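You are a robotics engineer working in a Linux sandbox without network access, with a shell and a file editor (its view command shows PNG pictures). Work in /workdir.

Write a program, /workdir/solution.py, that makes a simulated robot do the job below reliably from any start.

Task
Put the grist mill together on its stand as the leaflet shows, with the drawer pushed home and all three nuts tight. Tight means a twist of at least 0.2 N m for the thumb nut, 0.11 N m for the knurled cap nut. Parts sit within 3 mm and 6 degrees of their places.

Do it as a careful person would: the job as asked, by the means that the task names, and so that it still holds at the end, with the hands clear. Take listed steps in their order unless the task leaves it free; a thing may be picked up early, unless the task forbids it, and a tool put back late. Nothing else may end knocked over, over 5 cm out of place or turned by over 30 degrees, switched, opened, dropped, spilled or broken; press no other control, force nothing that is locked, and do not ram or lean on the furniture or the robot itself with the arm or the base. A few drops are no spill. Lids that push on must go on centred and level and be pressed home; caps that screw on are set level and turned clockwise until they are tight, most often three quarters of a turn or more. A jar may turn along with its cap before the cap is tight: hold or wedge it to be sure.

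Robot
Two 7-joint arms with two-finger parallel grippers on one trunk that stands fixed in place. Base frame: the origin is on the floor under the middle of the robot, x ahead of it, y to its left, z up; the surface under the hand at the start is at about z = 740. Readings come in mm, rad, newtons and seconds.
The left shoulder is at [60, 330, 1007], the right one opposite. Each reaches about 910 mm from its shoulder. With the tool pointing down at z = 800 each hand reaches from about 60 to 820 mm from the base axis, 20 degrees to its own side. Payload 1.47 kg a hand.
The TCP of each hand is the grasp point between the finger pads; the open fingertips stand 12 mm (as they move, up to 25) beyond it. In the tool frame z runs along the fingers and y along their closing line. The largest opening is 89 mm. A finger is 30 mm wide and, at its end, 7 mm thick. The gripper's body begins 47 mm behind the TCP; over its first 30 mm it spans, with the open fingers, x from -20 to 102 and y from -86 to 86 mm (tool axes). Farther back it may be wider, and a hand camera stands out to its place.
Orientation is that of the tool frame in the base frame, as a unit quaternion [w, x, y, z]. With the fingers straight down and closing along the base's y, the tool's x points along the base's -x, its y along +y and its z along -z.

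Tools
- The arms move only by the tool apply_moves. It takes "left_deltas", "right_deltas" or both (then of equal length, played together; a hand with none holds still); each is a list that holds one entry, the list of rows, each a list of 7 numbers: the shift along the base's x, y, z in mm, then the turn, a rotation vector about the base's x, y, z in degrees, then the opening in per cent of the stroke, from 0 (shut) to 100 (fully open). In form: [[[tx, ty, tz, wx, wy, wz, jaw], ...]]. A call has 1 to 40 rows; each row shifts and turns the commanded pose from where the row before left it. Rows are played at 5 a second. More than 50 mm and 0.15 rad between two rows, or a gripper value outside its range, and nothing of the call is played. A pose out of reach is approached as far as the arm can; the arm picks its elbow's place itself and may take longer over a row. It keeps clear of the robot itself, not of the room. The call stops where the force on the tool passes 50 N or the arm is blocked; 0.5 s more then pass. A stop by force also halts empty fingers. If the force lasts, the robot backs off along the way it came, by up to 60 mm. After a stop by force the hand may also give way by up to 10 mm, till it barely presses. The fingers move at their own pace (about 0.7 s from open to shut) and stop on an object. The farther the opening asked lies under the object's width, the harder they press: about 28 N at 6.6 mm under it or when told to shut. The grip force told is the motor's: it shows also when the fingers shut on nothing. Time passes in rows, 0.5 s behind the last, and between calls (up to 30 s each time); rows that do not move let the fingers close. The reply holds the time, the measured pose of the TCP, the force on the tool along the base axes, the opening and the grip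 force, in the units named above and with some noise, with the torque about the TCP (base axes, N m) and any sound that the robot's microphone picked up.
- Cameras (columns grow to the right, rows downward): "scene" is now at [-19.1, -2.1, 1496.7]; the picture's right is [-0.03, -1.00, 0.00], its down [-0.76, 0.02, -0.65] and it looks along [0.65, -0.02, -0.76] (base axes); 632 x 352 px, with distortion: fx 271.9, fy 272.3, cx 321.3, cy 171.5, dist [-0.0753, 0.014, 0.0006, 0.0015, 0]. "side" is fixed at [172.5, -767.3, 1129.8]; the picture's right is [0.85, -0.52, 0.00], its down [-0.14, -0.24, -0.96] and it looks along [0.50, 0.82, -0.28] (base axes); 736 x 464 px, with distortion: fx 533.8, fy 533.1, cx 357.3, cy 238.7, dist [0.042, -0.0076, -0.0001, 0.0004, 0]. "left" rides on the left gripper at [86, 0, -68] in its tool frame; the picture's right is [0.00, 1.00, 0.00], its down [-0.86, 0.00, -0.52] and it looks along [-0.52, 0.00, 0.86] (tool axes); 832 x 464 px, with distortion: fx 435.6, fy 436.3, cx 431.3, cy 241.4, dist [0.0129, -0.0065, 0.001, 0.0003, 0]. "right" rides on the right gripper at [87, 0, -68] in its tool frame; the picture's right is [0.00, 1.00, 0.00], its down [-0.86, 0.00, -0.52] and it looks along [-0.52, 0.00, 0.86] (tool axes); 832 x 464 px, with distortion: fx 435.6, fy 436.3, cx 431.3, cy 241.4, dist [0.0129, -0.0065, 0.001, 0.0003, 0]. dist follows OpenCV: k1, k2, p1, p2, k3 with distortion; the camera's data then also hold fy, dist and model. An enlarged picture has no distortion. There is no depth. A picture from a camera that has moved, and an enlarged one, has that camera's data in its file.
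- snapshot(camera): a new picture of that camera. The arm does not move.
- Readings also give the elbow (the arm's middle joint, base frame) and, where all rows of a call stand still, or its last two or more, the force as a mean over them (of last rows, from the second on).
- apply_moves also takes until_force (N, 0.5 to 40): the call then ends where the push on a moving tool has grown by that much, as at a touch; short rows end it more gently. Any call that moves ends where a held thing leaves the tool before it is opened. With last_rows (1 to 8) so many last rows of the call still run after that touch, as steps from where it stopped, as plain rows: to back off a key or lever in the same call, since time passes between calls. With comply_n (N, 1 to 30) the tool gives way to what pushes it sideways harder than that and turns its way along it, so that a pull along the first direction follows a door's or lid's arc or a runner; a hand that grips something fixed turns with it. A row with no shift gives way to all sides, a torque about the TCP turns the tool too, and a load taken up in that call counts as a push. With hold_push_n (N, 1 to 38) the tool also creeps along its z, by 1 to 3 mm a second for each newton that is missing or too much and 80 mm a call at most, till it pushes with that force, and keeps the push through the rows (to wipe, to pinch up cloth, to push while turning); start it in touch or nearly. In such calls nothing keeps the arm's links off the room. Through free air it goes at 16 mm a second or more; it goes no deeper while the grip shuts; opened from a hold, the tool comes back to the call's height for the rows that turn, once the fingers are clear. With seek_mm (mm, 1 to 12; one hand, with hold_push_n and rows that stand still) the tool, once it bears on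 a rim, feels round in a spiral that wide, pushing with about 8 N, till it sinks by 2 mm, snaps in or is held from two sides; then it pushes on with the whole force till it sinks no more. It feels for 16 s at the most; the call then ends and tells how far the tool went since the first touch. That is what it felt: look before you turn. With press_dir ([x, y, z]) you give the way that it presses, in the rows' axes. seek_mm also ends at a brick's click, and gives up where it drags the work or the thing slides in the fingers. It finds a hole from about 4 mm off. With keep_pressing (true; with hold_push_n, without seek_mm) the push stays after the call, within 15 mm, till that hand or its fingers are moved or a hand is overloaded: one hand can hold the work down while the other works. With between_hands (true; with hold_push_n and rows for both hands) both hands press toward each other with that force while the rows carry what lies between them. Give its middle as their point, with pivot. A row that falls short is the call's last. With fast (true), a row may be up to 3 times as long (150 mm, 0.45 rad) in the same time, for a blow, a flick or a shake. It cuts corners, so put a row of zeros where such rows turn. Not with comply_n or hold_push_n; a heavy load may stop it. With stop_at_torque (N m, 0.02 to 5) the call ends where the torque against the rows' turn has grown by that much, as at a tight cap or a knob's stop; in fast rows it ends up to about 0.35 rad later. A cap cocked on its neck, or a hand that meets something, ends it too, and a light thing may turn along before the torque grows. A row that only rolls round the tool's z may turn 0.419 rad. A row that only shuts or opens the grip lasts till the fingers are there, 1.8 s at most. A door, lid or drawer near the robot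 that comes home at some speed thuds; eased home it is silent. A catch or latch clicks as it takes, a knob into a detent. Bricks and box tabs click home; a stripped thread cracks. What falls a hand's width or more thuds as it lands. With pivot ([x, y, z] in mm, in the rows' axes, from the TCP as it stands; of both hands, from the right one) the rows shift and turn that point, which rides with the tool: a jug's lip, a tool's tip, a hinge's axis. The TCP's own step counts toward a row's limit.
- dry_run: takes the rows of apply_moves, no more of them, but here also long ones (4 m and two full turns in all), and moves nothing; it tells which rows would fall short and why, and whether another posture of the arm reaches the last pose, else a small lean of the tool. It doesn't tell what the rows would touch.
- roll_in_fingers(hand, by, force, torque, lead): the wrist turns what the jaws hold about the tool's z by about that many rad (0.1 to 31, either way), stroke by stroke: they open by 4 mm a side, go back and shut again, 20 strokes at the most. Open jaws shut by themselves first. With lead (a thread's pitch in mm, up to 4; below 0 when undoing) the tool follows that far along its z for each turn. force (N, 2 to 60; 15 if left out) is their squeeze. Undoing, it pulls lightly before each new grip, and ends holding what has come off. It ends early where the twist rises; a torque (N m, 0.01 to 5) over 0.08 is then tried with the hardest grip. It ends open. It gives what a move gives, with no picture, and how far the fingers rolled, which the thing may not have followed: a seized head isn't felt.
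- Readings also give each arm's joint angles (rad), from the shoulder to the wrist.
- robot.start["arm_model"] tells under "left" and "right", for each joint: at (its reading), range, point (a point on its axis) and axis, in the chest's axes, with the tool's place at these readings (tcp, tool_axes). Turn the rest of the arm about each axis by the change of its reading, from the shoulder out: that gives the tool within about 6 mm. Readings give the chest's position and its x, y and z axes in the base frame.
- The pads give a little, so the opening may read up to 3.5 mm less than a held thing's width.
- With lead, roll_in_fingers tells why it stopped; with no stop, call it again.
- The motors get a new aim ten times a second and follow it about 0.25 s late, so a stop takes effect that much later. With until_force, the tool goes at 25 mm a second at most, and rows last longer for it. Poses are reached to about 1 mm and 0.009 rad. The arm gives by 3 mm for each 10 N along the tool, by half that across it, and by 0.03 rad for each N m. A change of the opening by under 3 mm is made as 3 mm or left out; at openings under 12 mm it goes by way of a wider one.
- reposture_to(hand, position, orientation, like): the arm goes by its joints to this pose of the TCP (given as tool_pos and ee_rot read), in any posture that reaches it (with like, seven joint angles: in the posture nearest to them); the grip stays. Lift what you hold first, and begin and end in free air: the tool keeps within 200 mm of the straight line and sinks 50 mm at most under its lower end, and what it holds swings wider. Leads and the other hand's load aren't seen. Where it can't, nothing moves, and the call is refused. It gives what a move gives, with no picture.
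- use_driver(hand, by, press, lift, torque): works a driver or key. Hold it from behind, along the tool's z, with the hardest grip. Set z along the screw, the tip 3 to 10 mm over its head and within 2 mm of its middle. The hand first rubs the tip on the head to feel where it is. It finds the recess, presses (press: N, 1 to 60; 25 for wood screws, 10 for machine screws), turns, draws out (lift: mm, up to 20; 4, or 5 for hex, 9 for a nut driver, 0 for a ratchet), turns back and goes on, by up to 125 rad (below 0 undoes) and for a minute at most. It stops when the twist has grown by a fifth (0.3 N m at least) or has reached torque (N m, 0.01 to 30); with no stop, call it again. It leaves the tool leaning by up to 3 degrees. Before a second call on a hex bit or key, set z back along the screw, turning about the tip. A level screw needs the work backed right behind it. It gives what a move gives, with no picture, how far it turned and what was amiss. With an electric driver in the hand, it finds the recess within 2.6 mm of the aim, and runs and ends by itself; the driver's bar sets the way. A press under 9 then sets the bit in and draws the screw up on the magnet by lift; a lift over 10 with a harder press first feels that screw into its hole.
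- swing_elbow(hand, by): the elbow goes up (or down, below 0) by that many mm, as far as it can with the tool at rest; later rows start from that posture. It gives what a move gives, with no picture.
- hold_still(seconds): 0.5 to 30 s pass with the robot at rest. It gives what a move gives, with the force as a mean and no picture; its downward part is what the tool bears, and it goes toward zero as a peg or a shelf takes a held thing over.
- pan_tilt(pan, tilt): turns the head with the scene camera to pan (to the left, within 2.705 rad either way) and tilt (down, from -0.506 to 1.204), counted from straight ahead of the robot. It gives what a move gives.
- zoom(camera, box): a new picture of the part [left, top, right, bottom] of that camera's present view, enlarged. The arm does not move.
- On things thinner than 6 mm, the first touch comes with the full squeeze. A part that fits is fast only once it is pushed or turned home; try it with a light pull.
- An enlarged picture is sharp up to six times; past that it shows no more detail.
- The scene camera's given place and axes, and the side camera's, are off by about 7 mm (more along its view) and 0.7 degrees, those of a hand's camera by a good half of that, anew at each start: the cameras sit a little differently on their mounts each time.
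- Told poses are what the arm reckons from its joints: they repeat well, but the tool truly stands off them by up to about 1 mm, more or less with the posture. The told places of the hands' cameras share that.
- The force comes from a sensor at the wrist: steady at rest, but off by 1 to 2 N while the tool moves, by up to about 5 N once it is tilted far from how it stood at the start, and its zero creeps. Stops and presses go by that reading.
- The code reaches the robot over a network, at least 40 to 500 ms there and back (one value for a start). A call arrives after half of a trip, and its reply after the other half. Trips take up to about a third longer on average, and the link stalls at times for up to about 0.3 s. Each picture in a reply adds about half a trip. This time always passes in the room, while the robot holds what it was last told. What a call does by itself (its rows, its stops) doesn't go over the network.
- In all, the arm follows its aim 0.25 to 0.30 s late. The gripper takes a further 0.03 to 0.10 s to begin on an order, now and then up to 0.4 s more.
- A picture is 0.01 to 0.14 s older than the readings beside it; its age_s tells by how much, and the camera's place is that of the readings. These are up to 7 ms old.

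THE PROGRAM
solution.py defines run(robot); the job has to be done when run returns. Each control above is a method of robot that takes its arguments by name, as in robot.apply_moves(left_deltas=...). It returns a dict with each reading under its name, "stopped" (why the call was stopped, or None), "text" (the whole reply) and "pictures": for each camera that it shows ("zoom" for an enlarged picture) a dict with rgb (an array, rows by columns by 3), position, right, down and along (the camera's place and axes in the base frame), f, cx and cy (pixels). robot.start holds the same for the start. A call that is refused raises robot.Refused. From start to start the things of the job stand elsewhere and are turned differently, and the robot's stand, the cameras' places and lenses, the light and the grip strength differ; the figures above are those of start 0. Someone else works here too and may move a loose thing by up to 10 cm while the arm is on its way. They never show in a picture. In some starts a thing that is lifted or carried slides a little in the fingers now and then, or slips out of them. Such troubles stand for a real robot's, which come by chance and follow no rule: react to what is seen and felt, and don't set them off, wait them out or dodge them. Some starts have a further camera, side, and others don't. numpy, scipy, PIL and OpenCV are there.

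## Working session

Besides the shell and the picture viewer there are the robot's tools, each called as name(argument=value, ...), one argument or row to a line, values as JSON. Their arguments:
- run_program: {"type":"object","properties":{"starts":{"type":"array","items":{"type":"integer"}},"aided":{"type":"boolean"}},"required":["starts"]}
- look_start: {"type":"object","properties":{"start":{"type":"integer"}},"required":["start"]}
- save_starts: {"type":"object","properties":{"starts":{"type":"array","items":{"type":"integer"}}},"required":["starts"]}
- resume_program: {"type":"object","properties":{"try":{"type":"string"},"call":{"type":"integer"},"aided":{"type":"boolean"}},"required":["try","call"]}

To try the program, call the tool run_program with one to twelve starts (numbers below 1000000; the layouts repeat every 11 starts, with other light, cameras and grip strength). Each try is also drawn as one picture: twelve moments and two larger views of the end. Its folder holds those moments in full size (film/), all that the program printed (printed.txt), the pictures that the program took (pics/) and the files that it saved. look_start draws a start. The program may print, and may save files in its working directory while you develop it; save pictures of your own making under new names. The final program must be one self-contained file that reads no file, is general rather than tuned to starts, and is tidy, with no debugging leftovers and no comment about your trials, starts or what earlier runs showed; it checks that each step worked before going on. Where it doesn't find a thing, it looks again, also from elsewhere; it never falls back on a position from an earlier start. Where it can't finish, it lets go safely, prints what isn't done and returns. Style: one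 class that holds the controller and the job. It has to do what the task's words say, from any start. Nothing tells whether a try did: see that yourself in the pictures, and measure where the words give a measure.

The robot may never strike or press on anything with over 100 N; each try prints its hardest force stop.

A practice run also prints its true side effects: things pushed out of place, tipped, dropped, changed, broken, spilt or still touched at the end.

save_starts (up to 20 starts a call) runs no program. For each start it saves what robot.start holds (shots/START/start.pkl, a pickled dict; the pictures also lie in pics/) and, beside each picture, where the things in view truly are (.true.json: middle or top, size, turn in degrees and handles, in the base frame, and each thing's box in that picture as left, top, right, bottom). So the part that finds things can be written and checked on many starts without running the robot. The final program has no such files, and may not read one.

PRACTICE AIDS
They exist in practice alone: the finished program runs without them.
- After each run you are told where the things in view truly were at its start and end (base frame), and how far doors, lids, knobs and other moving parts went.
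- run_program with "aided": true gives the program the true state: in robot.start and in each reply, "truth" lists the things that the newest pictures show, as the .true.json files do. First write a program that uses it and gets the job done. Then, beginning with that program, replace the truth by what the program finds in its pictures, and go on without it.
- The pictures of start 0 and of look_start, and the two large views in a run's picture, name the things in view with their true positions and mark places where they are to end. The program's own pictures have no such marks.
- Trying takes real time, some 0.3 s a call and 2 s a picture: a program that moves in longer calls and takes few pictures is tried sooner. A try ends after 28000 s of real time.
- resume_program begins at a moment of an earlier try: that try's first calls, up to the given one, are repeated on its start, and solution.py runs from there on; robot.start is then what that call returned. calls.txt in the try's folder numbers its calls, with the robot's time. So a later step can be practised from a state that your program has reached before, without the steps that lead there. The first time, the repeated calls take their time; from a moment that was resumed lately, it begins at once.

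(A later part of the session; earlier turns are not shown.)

```bash
cd /workdir; cat dev/wrap.py; echo ------; cat dev/dry.py; echo ------; cat dev/lib.py; echo -----; cat dev/ed.py dev/ctx.sh dev/state.sh dev/build.sh; ls; ls dev
```

```text
import pickle, time, os, traceback
np.set_printoptions(precision=2, suppress=True, linewidth=200)
def fmt(T): return '%s r%s' % (T[:3, 3].round(1), rotation_between(np.eye(4), T).round(1))
KINDS = dict(drawer=DRAWER, sieve=SIEVE, bush=BUSH, spindle=SPINDLE, cone=CONE, worm=WORM, housing=HOUSING, ring=RING, hopper=HOPPER, sleeve=SLEEVE, bar=BAR, cap=CAP, nut=NUT, crank=CRANK, rack=RACK)
def name_of(kind): return next(n for n, k in KINDS.items() if k is kind)
LOG = open('log.txt', 'a', buffering=1)
def log(*a): LOG.write(' '.join(map(str, a)) + '\n')
real_print = print
def print(*a): log('PRINT', *a); real_print('#%d' % Dev.me.n, *a)
real_refine = refine
def refine(view, model, pose, spread, *a, **k):
    r = real_refine(view, model, pose, spread, *a, **k)
    if Dev.me.loud:
        log('    fit %s %.2f d %s' % ('stand' if model is STAND else name_of(model), r.score, fmt(shift(*(r.pose - pose)[:3, 3]) @ spin(rotation_between(pose, r.pose)))))
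        Dev.me.fits.append(('stand' if model is STAND else name_of(model), r.pose, r.score))
    return r


class Packer(pickle.Pickler):
    def persistent_id(self, obj):
        if isinstance(obj, Record):
            for n, k in KINDS.items():
                if k is obj: return ('k', n)
            for i, s in enumerate(LEAFLET):
                if s is obj: return ('s', i)
class Unpacker(pickle.Unpickler):
    def persistent_load(self, pid): return KINDS[pid[1]] if pid[0] == 'k' else LEAFLET[pid[1]]


class Dev(Mill):
    n = 0
    tag = 'start'
    truth = []
    loud = False
    meta = None
    skip = 0

    def __init__(self, robot):
        Dev.me = self; self.fits = []
        Mill.__init__(self, robot)

    def call(self, control, **a):
        try:
            r = Mill.call(self, control, **a)
        except self.robot.Refused as e:
            log('REFUSED', control, e); raise
        self.n += 1
        h = a.get('hand') or a.get('camera') or ('left' if 'left_deltas' in a else 'right')
        if control in ('snapshot', 'zoom'):
            self.last_picture = list(r['pictures'].values())[0]
            if 'truth' in r: self.truth = r['truth']
        elif control not in ('hold_still', 'dry_run', 'pan_tilt'):
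            rows = a.get(h + '_deltas', [[]])[0]
            opts = ','.join('%s=%s' % (k[:7], v) for k, v in a.items() if 'deltas' not in k and k not in ('hand', 'position', 'orientation', 'like'))
            log('#%d t%.0f %s %s%s %s -> %s w%.1f F%s j7 %.2f %s' % (self.n, r['time_s'], control[:5], h[0], np.sum(rows, 0)[:6].round(1) if rows else '', opts, self.tool(h)[:3, 3].round(1), r[h + '_gripper_width'], r[h + '_ft_force'], r[h + '_joint angles'][6], (r['stopped'] or '').replace('the force on the tool changed by as much as was asked; the commanded pose now lies on the row\'s line, as far along as the tool got', 'TOUCH')))
        if control not in ('snapshot', 'zoom', 'dry_run'):
            extra = [l for l in r['text'].split('\n') if not l.startswith(('left_', 'right_', 'time_s', 'chest', 'head', 'stopped', 'stops so far', 'truth')) and 'joints allow' not in l and l.strip()]
            if extra: log('     TEXT', extra)
        return r

    def flush(self):
        if self.meta:
            with open('%04d.pkl' % self.meta['n'], 'wb') as f: Packer(f).dump(self.meta)
        self.meta = None

    def look(self, hand, *a, **k):
        self.flush()
        view = Mill.look(self, hand, *a, **k)
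        self.fits = []
        self.meta = dict({k: v for k, v in self.last_picture.items() if k != 'rgb'}, n=self.n, tag=self.tag, hand=hand, tool=view.tool, camera=view.camera, w=self.opening(hand), mount=self.mounts[hand], stand=self.stand, truth=self.truth,
                         held=self.held[hand] and Record(**vars(self.held[hand])), fits=self.fits, loose=[Record(**vars(p)) for p in self.loose], fitted={n: Record(**vars(p)) for n, p in self.fitted.items()}, rack=self.rack)
        log('#%d look %s' % (self.n, hand))
        load = self.held[hand]
        for t in self.truth if load else ():
            c = extent(load.kind, view.tool @ load.in_hand)[0]
            if name_of(load.kind) in t['name'] and np.linalg.norm(c - t['centre']) < 40: log('    TRUTH held', t['name'], np.array(t['centre']) - c, 'yaw', t['yaw'], 'tilt', t['tilt'])
        return view

    def quiet(name):
        def method(self, *a, **k):
            was, self.loud = self.loud, False; t = time.process_time()
            try: return getattr(Mill, name)(self, *a, **k)
            finally:
                self.loud = was
                log('== %s %.0fs cpu; stand %s;' % (name, time.process_time() - t, fmt(self.stand)), ', '.join('%s %s %.2f' % (name_of(p.kind), fmt(p.pose), getattr(p, 'score', 0)) for p in self.loose))
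        return method
    survey, calibrate, find_stand = quiet('survey'), quiet('calibrate'), quiet('find_stand')

    def fetch(self, planner):
        plan = Mill.fetch(self, planner)
        log('== fetched %s %s lean %d cost %.1f' % (name_of(plan.part.kind), plan.hand, plan.lean, plan.cost))
        return plan

    def actions(self):
        self.names = [name for name, _ in Mill.actions(self)]
        return Mill.actions(self)[self.skip:]

    def persist(self, name, action):
        self.tag, self.loud, self.skip = name, True, self.names.index(name)
        log('==== %s (call %d)' % (name, self.n))
        self.checkpoint()
        return Mill.persist(self, name, action)

    def checkpoint(self):
        state = {k: v for k, v in vars(self).items() if k not in ('robot', 'last_picture', 'readings', 'truth', 'meta', 'fits')}
        with open('state_%04d.pk' % self.n, 'wb') as f: Packer(f).dump(state)


def restore(robot, cls=Dev):
    import base64, io
    m = cls.__new__(cls); m.__dict__.update(Unpacker(io.BytesIO(base64.b64decode(STATE))).load()); m.robot = robot; m.readings = robot.start
    Dev.me = m; m.fits = []
    m.find_stand = m.calibrate = lambda: None
    def once(): del m.survey
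    m.survey = once
    return m


def run(robot):
    m = restore(robot) if 'STATE' in globals() else Dev(robot)
    try: m.assemble()
    except Exception: log(traceback.format_exc()); raise
    finally: m.flush()
    real_print('calls', m.n, 'cpu %.0f' % time.process_time())
------
"""Kinematic rehearsal of the whole job on saved layouts (no pictures)."""
import sys; sys.path.insert(0,'/workdir/dev')
from lib import *
class Fake:
    class Refused(Exception): pass
class Dry(Mill):
    def __init__(s, n):
        r=Fake(); r.start=pickle.load(open(f'/workdir/shots/{n}/start.pkl','rb')); s.q=None; Mill.__init__(s,r)
        s.q={h:np.array(r.start[h+'_joint angles']) for h in SIDES}; s.w={h:89. for h in SIDES}
        s.stand,rack,parts=pickle.load(open(f'/workdir/dev/layout{n}.pk','rb'))
        s.rack=Record(kind=RACK,pose=rack); s.fixtures=solids_of([s.rack]); s.loose=[Record(kind=KINDS[k],pose=p) for k,p in parts]
        s.notes=[]; s.grip=None
    def tool(s,h): return Mill.tool(s,h) if s.q is None else forward(s.arms[h],s.q[h])[0][0]
    def joints(s,h): return s.q[h]
    def opening(s,h): return s.w[h]
    def set_jaws(s,h,w): s.jaws[h]=w; s.w[h]=max(w,s.grip.width if s.grip and w==0 and s.gripping else 0)
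    gripping=False
    def move(s,h,target,stride=20,**o):
        a=s.aims[h]; way=np.r_[target[:3,3]-a[:3,3],rotation_between(a,target)]
        if o.get('until_force')==15 and stride==5: target=shift(-29)@target
        for f in (.25,.5,.75,1):
            P=shift(*(a[:3,3]+f*(target[:3,3]-a[:3,3])))@spin(f*way[3:])@shift(*-a[:3,3])@a
            q,ok=solve(s.arms[h],P[None],[s.q[h]]); s.q[h]=q[0]
        if not ok[0] or abs(q[0,6])>3.0: s.notes.append('!!UNREACHED %s j7 %.2f'%(target[:3,3].round(0),q[0,6]))
        s.aims[h]=target
    def reposture(s,h,j,splits=2): s.q[h]=np.array(j); s.aims[h]=s.havens[h]=s.tool(h)
    def call(s,c,**a): return dict(stopped='rose to the torque')
    def inspect(s,h,part,reach=7): return Record(pose=part.pose,score=.9)
    def take_aim(s,h,goal): return goal
    def survey(s,offset=0):
        for h,side in SIDES.items():
            for x,y in SURVEY:
                if not s.face([h],[viewpoint([x+offset,s.stand[1,3]+side*y,TABLE],180,-31,r) for r in (430,390)]): s.notes.append('no view %s %d %d'%(h,x,y))
    def fetch(s,planner):
        plan=s.approach(planner); h,part=plan.hand,plan.part
        s.move(h,part.pose@plan.pose); s.w[h]=plan.grip.width; s.jaws[h]=0
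        s.loose=[o for o in s.loose if o is not part]; s.held[h]=Record(kind=part.kind,in_hand=inverse(plan.pose),grip=plan.grip); s.rise(h,HOVER)
        s.notes.append('%s%s %d c%.0f'%(name_of(part.kind),'@'+h[0],plan.lean,plan.cost)); return plan
    def put_down(s,h,spots=None): s.notes[-1]+='(aside)'; Mill.put_down(s,h,spots)
    def find_crank(s,h):
        c=s.fitted['crank']
        if not s.face([h],[viewpoint(c.pose[:3,3],180+more,-31,230) for more in (0,30,-30)]): s.notes.append('!!no crank view')
        if getattr(s,'turned',0): c.pose=upright(*c.pose[:3,3],-30)
        return c
    def tighten_cap(s,step): Mill.tighten_cap(s,step); s.tight=1; s.turned=0
    def take_stance(s,r,width,alone=True):
        if hasattr(r,'hover'): s.notes.append('[%s c%.1f tilt %.1f]'%(r.hand[0],r.cost,np.degrees(np.arccos(min(1,-r.tool[2,2]))))); s.turned=getattr(s,'tight',0)
        return Mill.take_stance(s,r,width,alone)
if __name__=='__main__':
  for n in map(int,sys.argv[1:]):
    m=Dry(n); t=time.time(); m.survey()
    for name,action in m.actions():
        try: action()
        except Trouble as e: m.notes.append('!!%s: %s'%(name,e)); break
    print(n,'%.0fs'%(time.time()-t),', '.join(m.notes),flush=True)
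------
import glob, sys, pickle, time, json, os, re
exec(compile(''.join(open(f).read() for f in sorted(glob.glob('/workdir/src/[a-y]_*.py'))), '/tmp/all.py', 'exec'))
open('/tmp/all.py', 'w').write(''.join(open(f).read() for f in sorted(glob.glob('/workdir/src/[a-y]_*.py'))))
from PIL import Image
np.set_printoptions(precision=2, suppress=True, linewidth=200)
def fmt(T): return '%s rot%s' % (T[:3, 3].round(2), rotation_between(np.eye(4), T).round(2))
class Unpacker(pickle.Unpickler):
    def find_class(self, module, name): return Record if name in ('Record', 'SimpleNamespace') else super().find_class(module, name)
    def persistent_load(self, pid): return KINDS[pid[1]] if pid[0] == 'k' else LEAFLET[pid[1]]
def rundir(run): return glob.glob('/workdir/runs/%s' % run.replace('_', '_start') if 'start' not in run else '/workdir/runs/' + run)[0]
@functools.lru_cache(None)
def pic_index(d): return [(f, json.load(open(f))) for f in sorted(glob.glob(d + '/pics/*.json')) if 'true' not in f]
def meta(f): return Unpacker(open(f, 'rb')).load()
def looks(run, a=0, b=9999): return [f for f in sorted(glob.glob(rundir(run) + '/[0-9]*.pkl')) if a <= int(os.path.basename(f)[:4]) <= b]
def load(f, n=None):
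    if n is not None: f = '%s/%04d.pkl' % (rundir(f), n)
    p = meta(f)
    if 'rgb' not in p:
        num = lambda g: int(os.path.basename(g).split('_')[0])
        c = [g for g, j in pic_index(os.path.dirname(f)) if abs(j['f'] - p['f']) < .11 and np.abs(np.array(j['position']) - p['position']).max() < .11]
        p['rgb'] = np.array(Image.open(min(c, key=lambda g: abs(num(g) - p['n']))[:-4] + 'png').convert('RGB'))
    elif p['rgb'].ndim < 3: p['rgb'] = cv2.imdecode(p['rgb'], 1)
    v = view_of(p); v.pic = p; v.name = f.split('/')[-2].replace('start', '') + ':' + f.split('/')[-1][:-4]; v.hand = p.get('hand')
    if 'camera' in p: v.camera = p['camera']; v.tool = p['tool']
    if 'w' in p:
        g = p['w']; v.screens = moved(p['tool'], [block(-16, 16, s * (g / 2 - .5), s * (g / 2 + 14), -50, fingertip(g) + 1) for s in BOTH])
    return v
def around(v, point, r, size=320):
    c = project(v, np.array(point, float)); k = size / 2 / (r * magnification(v, np.array(point, float)))
    im = v.rgb.astype(float); im = (255 * np.clip(im / np.percentile(im, 99), 0, 1) ** 0.7).astype(np.uint8)
    im = cv2.warpAffine(im, np.array([[k, 0, size / 2 - c[0] * k], [0, k, size / 2 - c[1] * k]]), (size, size), flags=cv2.INTER_CUBIC)
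    cv2.putText(im, v.name, (4, 14), 0, 0.45, (255, 255, 0), 1); return im
def overlay(v, items, crop=None, size=None, colours=((0,255,0),(255,0,255),(0,200,255))):
    im = v.rgb.astype(float); im = (255 * np.clip(im / np.percentile(im, 99), 0, 1) ** 0.7).astype(np.uint8).copy()
    P = [visible_edges(v, m, pose)[1] for m, pose in items]; A = np.array([[1., 0, 0], [0, 1, 0]])
    if crop:
        px = np.vstack(P) if P else []
        c, r = ((px.max(0) + px.min(0)) / 2, (px.max(0) - px.min(0)).max() / 2 * 1.15 + 20) if len(px) else (np.array(im.shape[1::-1]) / 2, 232)
        k = crop / 2 / r; A = np.array([[k, 0, crop / 2 - c[0] * k], [0, k, crop / 2 - c[1] * k]]); size = (crop, crop)
    elif size: A = A * size[0] / im.shape[1]
    if size:
        if A[0,0] < .8: im = cv2.GaussianBlur(im, (0,0), .4 / A[0,0])
        im = cv2.warpAffine(im, A, size, flags=cv2.INTER_LINEAR)
    for i, px in enumerate(P):
        for p in px @ A[:, :2].T + A[:, 2]: cv2.circle(im, (int(p[0] * 16), int(p[1] * 16)), 12, colours[i % len(colours)], -1, cv2.LINE_AA, 4)
    im = im.copy(); cv2.putText(im, getattr(v, 'name', ''), (4, 14), 0, 0.45, (255, 255, 0), 1)
    return im
def sheet(ims, cols, out='/workdir/v/a.png'):
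    H = max(i.shape[0] for i in ims); W = max(i.shape[1] for i in ims)
    ims = [np.pad(i, ((0, H - i.shape[0]), (0, W - i.shape[1]), (0, 0))) for i in ims]
    while len(ims) % cols: ims.append(ims[0] * 0)
    Image.fromarray(np.vstack([np.hstack(ims[i:i + cols]) for i in range(0, len(ims), cols)])).save(out)
KINDS = dict(drawer=DRAWER, sieve=SIEVE, bush=BUSH, spindle=SPINDLE, cone=CONE, worm=WORM, housing=HOUSING, ring=RING, hopper=HOPPER, sleeve=SLEEVE, bar=BAR, cap=CAP, nut=NUT, crank=CRANK, rack=RACK)
def kind_of(name): return next(k for n, k in KINDS.items() if n in name)
def name_of(kind): return next(n for n, k in KINDS.items() if k is kind)
def on_plane(view, pixel, point, normal):
    ray = view.camera[:3, :3] @ np.linalg.solve(view.lens, [*pixel, 1.0])
    return view.camera[:3, 3] + ray * ((point - view.camera[:3, 3]) @ normal) / (ray @ normal)
-----
def sub(f, a, b):
    f='/workdir/'+f; s=open(f).read(); assert s.count(a)==1, (f,s.count(a),a); open(f,'w').write(s.replace(a,b))
def between(f, a, b, new):
    """replace from marker a up to (not including) marker b"""
    f='/workdir/'+f; s=open(f).read(); assert s.count(a)==1, (f,s.count(a),a); i=s.index(a); j=s.index(b,i+1) if b else len(s); open(f,'w').write(s[:i]+new+s[j:])
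#!/bin/bash
# ctx.sh run call before after
awk -v c="$2" -v b="${3:-12}" -v a="${4:-3}" '{ if (match($0,/^#[0-9]+/)) n=substr($0,2,RLENGTH-1)+0; if (n>=c-b && n<=c+a) print }' /workdir/runs/$1/log.txt | grep -v '^#[0-9]* look' | cut -c1-${W:-230}
#!/bin/bash
python3 -c "
import base64,sys
print('\n\nSTATE =', repr(base64.b64encode(open('$1','rb').read())))" > /workdir/dev/state.py
#!/bin/bash
cd /workdir; cat src/[a-y]_*.py "$@" > ${OUT:-solution.py}
dev
old
pics
runs
shots
solution.py
src
start0
v
base.py
base2.py
build.sh
cal0.pkl
ctx.sh
det.py
drops.py
dry.py
ed.py
exp1.py
exp2.py
exp3.py
exp4.py
exp5.py
exp6.py
exp7.py
exp8.py
exp9.py
geo.py
kin.py
layout0.pk
layout1.pk
layout10.pk
layout2.pk
layout3.pk
layout4.pk
layout5.pk
layout6.pk
layout7.pk
layout8.pk
lib.py
m1.py
m2.py
mont.py
ortho.py
show_pin.py
state.py
state.sh
t_crank.py
t_crank2.py
t_mech.py
t_pin.py
t_sus.py
tools.py
vis.py
wrap.py
```

View /workdir/start0/pics/000_scene.png

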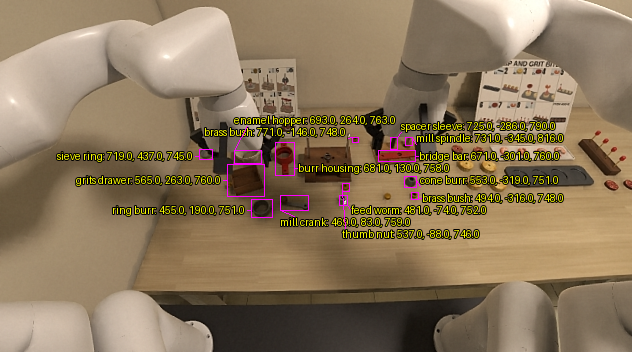

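```bash
cd /workdir; for r in 018_start23 018_start24 018_start25 018_start27; do echo "## $r"; awk '/==== fit the feed worm/{p=1} /==== fit the burr housing/{p=0} p' runs/$r/log.txt | grep -v 'look\|repos' | cut -c1-190 | tail -n 22 | grep -v "^#.*\[ *0. *0. *12\.\|\[0. 0. 0. 0. 0. 0.\]  ->" ; done
```

```text
## 018_start23
#369 t731 apply l[  0.3  -0.3 -10.    0.    0.    0.2]  -> [ 445.2 -262.8  819.3] w42.1 F[-0.6, -0.4, -0.2] j7 2.02 
#370 t734 apply l[  0.   0. -50.   0.   0.   0.] until_f=6 -> [ 445.  -263.2  768.8] w42.1 F[-0.1, -0.2, 0.7] j7 2.12 
    fit worm 0.67 d [-0.   0.2 -0. ] r[-0. -0. -0.]
#374 t741 apply l[ 0.  0. 60.  0.  0.  0.] until_f=12 -> [ 445.1 -262.9  828.2] w26.7 F[0.1, -0.5, -0.1] j7 2.00 
== fetched worm left lean -55 cost 5.0
    TRUTH held feed worm [ -0.24  -0.09 -12.94] yaw 6.0 tilt 0
    fit worm 0.38 d [-0.  -0.4  0. ] r[ 0.2 -0.  -0.1]
    fit worm 0.79 d [  0.2  -0.2 -12.1] r[ 0.2 -1.8 -0. ]
    fit stand 0.63 d [0.  0.1 0. ] r[-0.  0. -0.]
#378 t746 apply l[ 0.9  0.3  5.5 -0.1  2.  -0.1]  -> [619.6 -31.1 984. ] w26.7 F[-0.2, -0.4, 0.2] j7 1.70 
#379 t751 apply l[   0.     0.  -105.8    0.     0.     0. ] until_f=7 -> [621.5 -30.6 906.6] w26.7 F[1.1, -0.4, 0.8] j7 1.93 stopped in row 19 (left hand): TOUCH
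#380 t769 apply l[0. 0. 0. 0. 0. 0.] hold_pu=10,seek_mm=3,press_d=[0, 0, -1] -> [619.8 -30.1 904.8] w26.7 F[-0.3, -2.6, 8.3] j7 1.95 
     TEXT ['the left tool went since the first touch: [-1.2, 0.7, -1.5]']
#381 t770 apply l[  0.    0.  -26.6   0.    0.    0. ] until_f=7 -> [620.2 -30.5 903.6] w26.7 F[0.0, -0.6, 0.2] j7 1.97 stopped in row 3 (left hand): TOUCH
#382 t787 apply l[0. 0. 0. 0. 0. 0.] hold_pu=10,seek_mm=3,press_d=[0, 0, -1] -> [619.9 -30.8 876.2] w26.7 F[0.1, -0.5, 1.8] j7 2.09 stopped in row 3 (left hand): it sank and bears again, or 
     TEXT ['the left tool went since the first touch: [-1.1, -0.2, -25.9]']
#386 t795 apply l[ 0.  0. 88.  0.  0.  0.] until_f=8 -> [620.2 -31.  976.3] w41.6 F[0.0, -0.6, 0.4] j7 1.80 
    fit worm 0.82 d [ 0.2  0.1 -0. ] r[-0. -0. -2.]
## 018_start24
#254 t438 apply r[  0.3   0.3 -10.    0.    0.    0.1]  -> [ 877.1 -405.5  820.9] w42.0 F[0.1, 0.8, 0.6] j7 -1.30 
#255 t441 apply r[  0.   0. -50.   0.   0.   0.] until_f=6 -> [ 877.1 -406.1  769.6] w42.0 F[0.0, 0.3, -0.6] j7 -1.35 
    fit worm 0.71 d [ 0.  -0.1  0. ] r[-0.   0.   0.3]
#259 t447 apply r[ 0.  0. 60.  0.  0.  0.] until_f=12 -> [ 876.8 -406.1  829.7] w26.0 F[-0.1, 0.0, -0.6] j7 -1.28 
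== fetched worm right lean -48 cost 4.9
    TRUTH held feed worm [ 0.38 -0.42 -0.12] yaw -49.0 tilt 0
    fit worm 0.75 d [ 0.  -0.1  0. ] r[-0.1  0.   0. ]
    fit worm 0.76 d [ 0.3 -0.1  0.7] r[-0.1 -0.5  0. ]
    fit stand 0.75 d [ 0.   0.4 -0. ] r[ 0.  0. -0.]
#264 t455 apply r[ 0.1  0.5 -7.1  0.2  0.1 -0.5]  -> [620.3 -29.  972.9] w26.0 F[0.2, 0.4, -0.5] j7 1.57 
#265 t460 apply r[   0.    0. -106.    0.    0.    0.] until_f=7 -> [620.6 -28.6 894.2] w26.0 F[-0.2, -0.1, 0.5] j7 1.87 stopped in row 19 (right hand): TOUCH
#266 t477 apply r[0. 0. 0. 0. 0. 0.] hold_pu=10,seek_mm=3,press_d=[0, 0, -1] -> [620.1 -29.2 893.5] w26.0 F[1.4, 0.1, 8.0] j7 1.89 
     TEXT ['the right tool went since the first touch: [-0.8, -0.5, -0.7]']
#267 t479 apply r[  0.    0.  -26.7   0.    0.    0. ] until_f=7 -> [620.4 -29.6 893.2] w26.0 F[0.0, -0.1, -0.3] j7 1.91 stopped in row 3 (right hand): TOUCH
#268 t487 apply r[0. 0. 0. 0. 0. 0.] hold_pu=10,seek_mm=3,press_d=[0, 0, -1] -> [620.8 -28.1 867.1] w26.0 F[-0.5, -0.1, 0.0] j7 2.02 stopped in row 3 (right hand): it sank and bears again, o
     TEXT ['the right tool went since the first touch: [0.2, 1.1, -26.2]']
#272 t494 apply r[ 0.  0. 88.  0.  0.  0.] until_f=8 -> [620.9 -28.6 966.8] w42.0 F[-0.2, 0.4, -0.3] j7 1.66 
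    fit worm 0.80 d [-0.  -0.1  0. ] r[-0.   0.  -3.2]
## 018_start25
    fit worm 0.87 d [0.1 0.2 0. ] r[0.  0.  0.2]
    fit worm 0.86 d [ 0.1 -0.1  0. ] r[ 0.   0.  -0.1]
#328 t501 apply l[  0.1  -0.1 -10.    0.    0.   -0.1]  -> [ 569.8 -131.2  820.4] w41.9 F[-0.4, -1.0, -0.3] j7 1.87 
#329 t504 apply l[  0.   0. -50.   0.   0.   0.] until_f=6 -> [ 570.  -131.8  769.7] w41.9 F[-0.3, -0.4, -0.1] j7 2.00 
    fit worm 0.81 d [0.1 0.1 0. ] r[0.  0.  0.2]
#333 t509 apply l[ 0.  0. 60.  0.  0.  0.] until_f=12 -> [ 569.4 -130.8  829.9] w25.9 F[-0.5, -0.7, -0.4] j7 1.84 
== fetched worm left lean -48 cost 4.4
    TRUTH held feed worm [ 0.33  0.58 -0.47] yaw -107.0 tilt 0
    fit worm 0.83 d [-0.   0.   0.1] r[ 0.1  0.1 -0. ]
    fit worm 0.88 d [-0.5 -0.1  1.1] r[-0.   1.2  0. ]
    fit stand 0.79 d [-0.   0.2  0. ] r[ 0.  -0.  -0.1]
#338 t515 apply l[ 0.3  0.3 -6.9 -0.  -0.3 -0.4]  -> [670.6  20.2 973.2] w25.9 F[-0.4, -0.7, -0.5] j7 1.33 
#339 t520 apply l[   0.     0.  -106.1    0.     0.     0. ] until_f=7 -> [671.2  20.  894.4] w25.9 F[-1.2, -0.5, 0.5] j7 1.64 stopped in row 19 (left hand): TOUCH
#340 t538 apply l[0. 0. 0. 0. 0. 0.] hold_pu=10,seek_mm=3,press_d=[0, 0, -1] -> [671.1  18.5 869.9] w25.9 F[-0.8, -0.3, 0.3] j7 1.78 stopped in row 3 (left hand): it sank and bears again, or
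     TEXT ['the left tool went since the first touch: [0.2, -1.8, -24.5]']
#344 t545 apply l[ 0.  0. 88.  0.  0.  0.] until_f=8 -> [671.2  18.3 969.9] w41.9 F[-0.4, -0.5, 0.1] j7 1.38 
    fit worm 0.88 d [0.  0.1 0. ] r[0.  0.  0.9]
## 018_start27
==== fit the feed worm (call 239)
    fit worm 0.76 d [0.  0.3 0. ] r[ 0. -0. -1.]
    fit worm 0.85 d [ 0.2 -0.2  0. ] r[ 0.  -0.  -0.1]
#249 t406 apply l[  0.2  -0.2 -10.    0.    0.   -0.1]  -> [ 623.3 -171.6  821.2] w42.1 F[-0.7, -0.3, -1.6] j7 1.73 
#250 t409 apply l[  0.   0. -50.   0.   0.   0.] until_f=6 -> [ 623.2 -171.4  770.6] w42.1 F[-0.4, -0.2, -1.8] j7 1.78 
    fit worm 0.74 d [-0.1 -0.2  0. ] r[ 0.  -0.  -0.3]
#254 t415 apply l[ 0.  0. 60.  0.  0.  0.] until_f=12 -> [ 623.  -172.5  830. ] w26.8 F[-0.4, -0.4, -2.3] j7 1.72 
== fetched worm left lean -48 cost 4.4
    TRUTH held feed worm [ -0.4    0.54 -11.  ] yaw 85.0 tilt 1
    fit worm 0.21 d [ 0.  -0.3  0. ] r[ 0.2  0.  -0.1]
    fit worm 0.63 d [  0.3  -0.1 -10.9] r[-0.  -2.9 -0.1]
    fit stand 0.77 d [-0.2 -0.   0. ] r[ 0. -0. -0.]
#259 t421 apply l[ 1.2  0.1  4.9 -0.   2.8  0.3]  -> [671.8  19.6 985.1] w26.8 F[-0.5, -0.5, -2.1] j7 1.20 
#260 t426 apply l[   0.     0.  -106.2    0.     0.     0. ] until_f=7 -> [671.9  19.9 882.7] w26.8 F[-0.1, 0.2, 1.4] j7 1.51 
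#264 t434 apply l[ 0.  0. 88.  0.  0.  0.] until_f=8 -> [671.4  19.7 979.6] w41.6 F[-0.2, -0.5, -1.7] j7 1.21 
    fit worm 0.88 d [ 0.1  0.  -0. ] r[ 0. -0.  1.]
```

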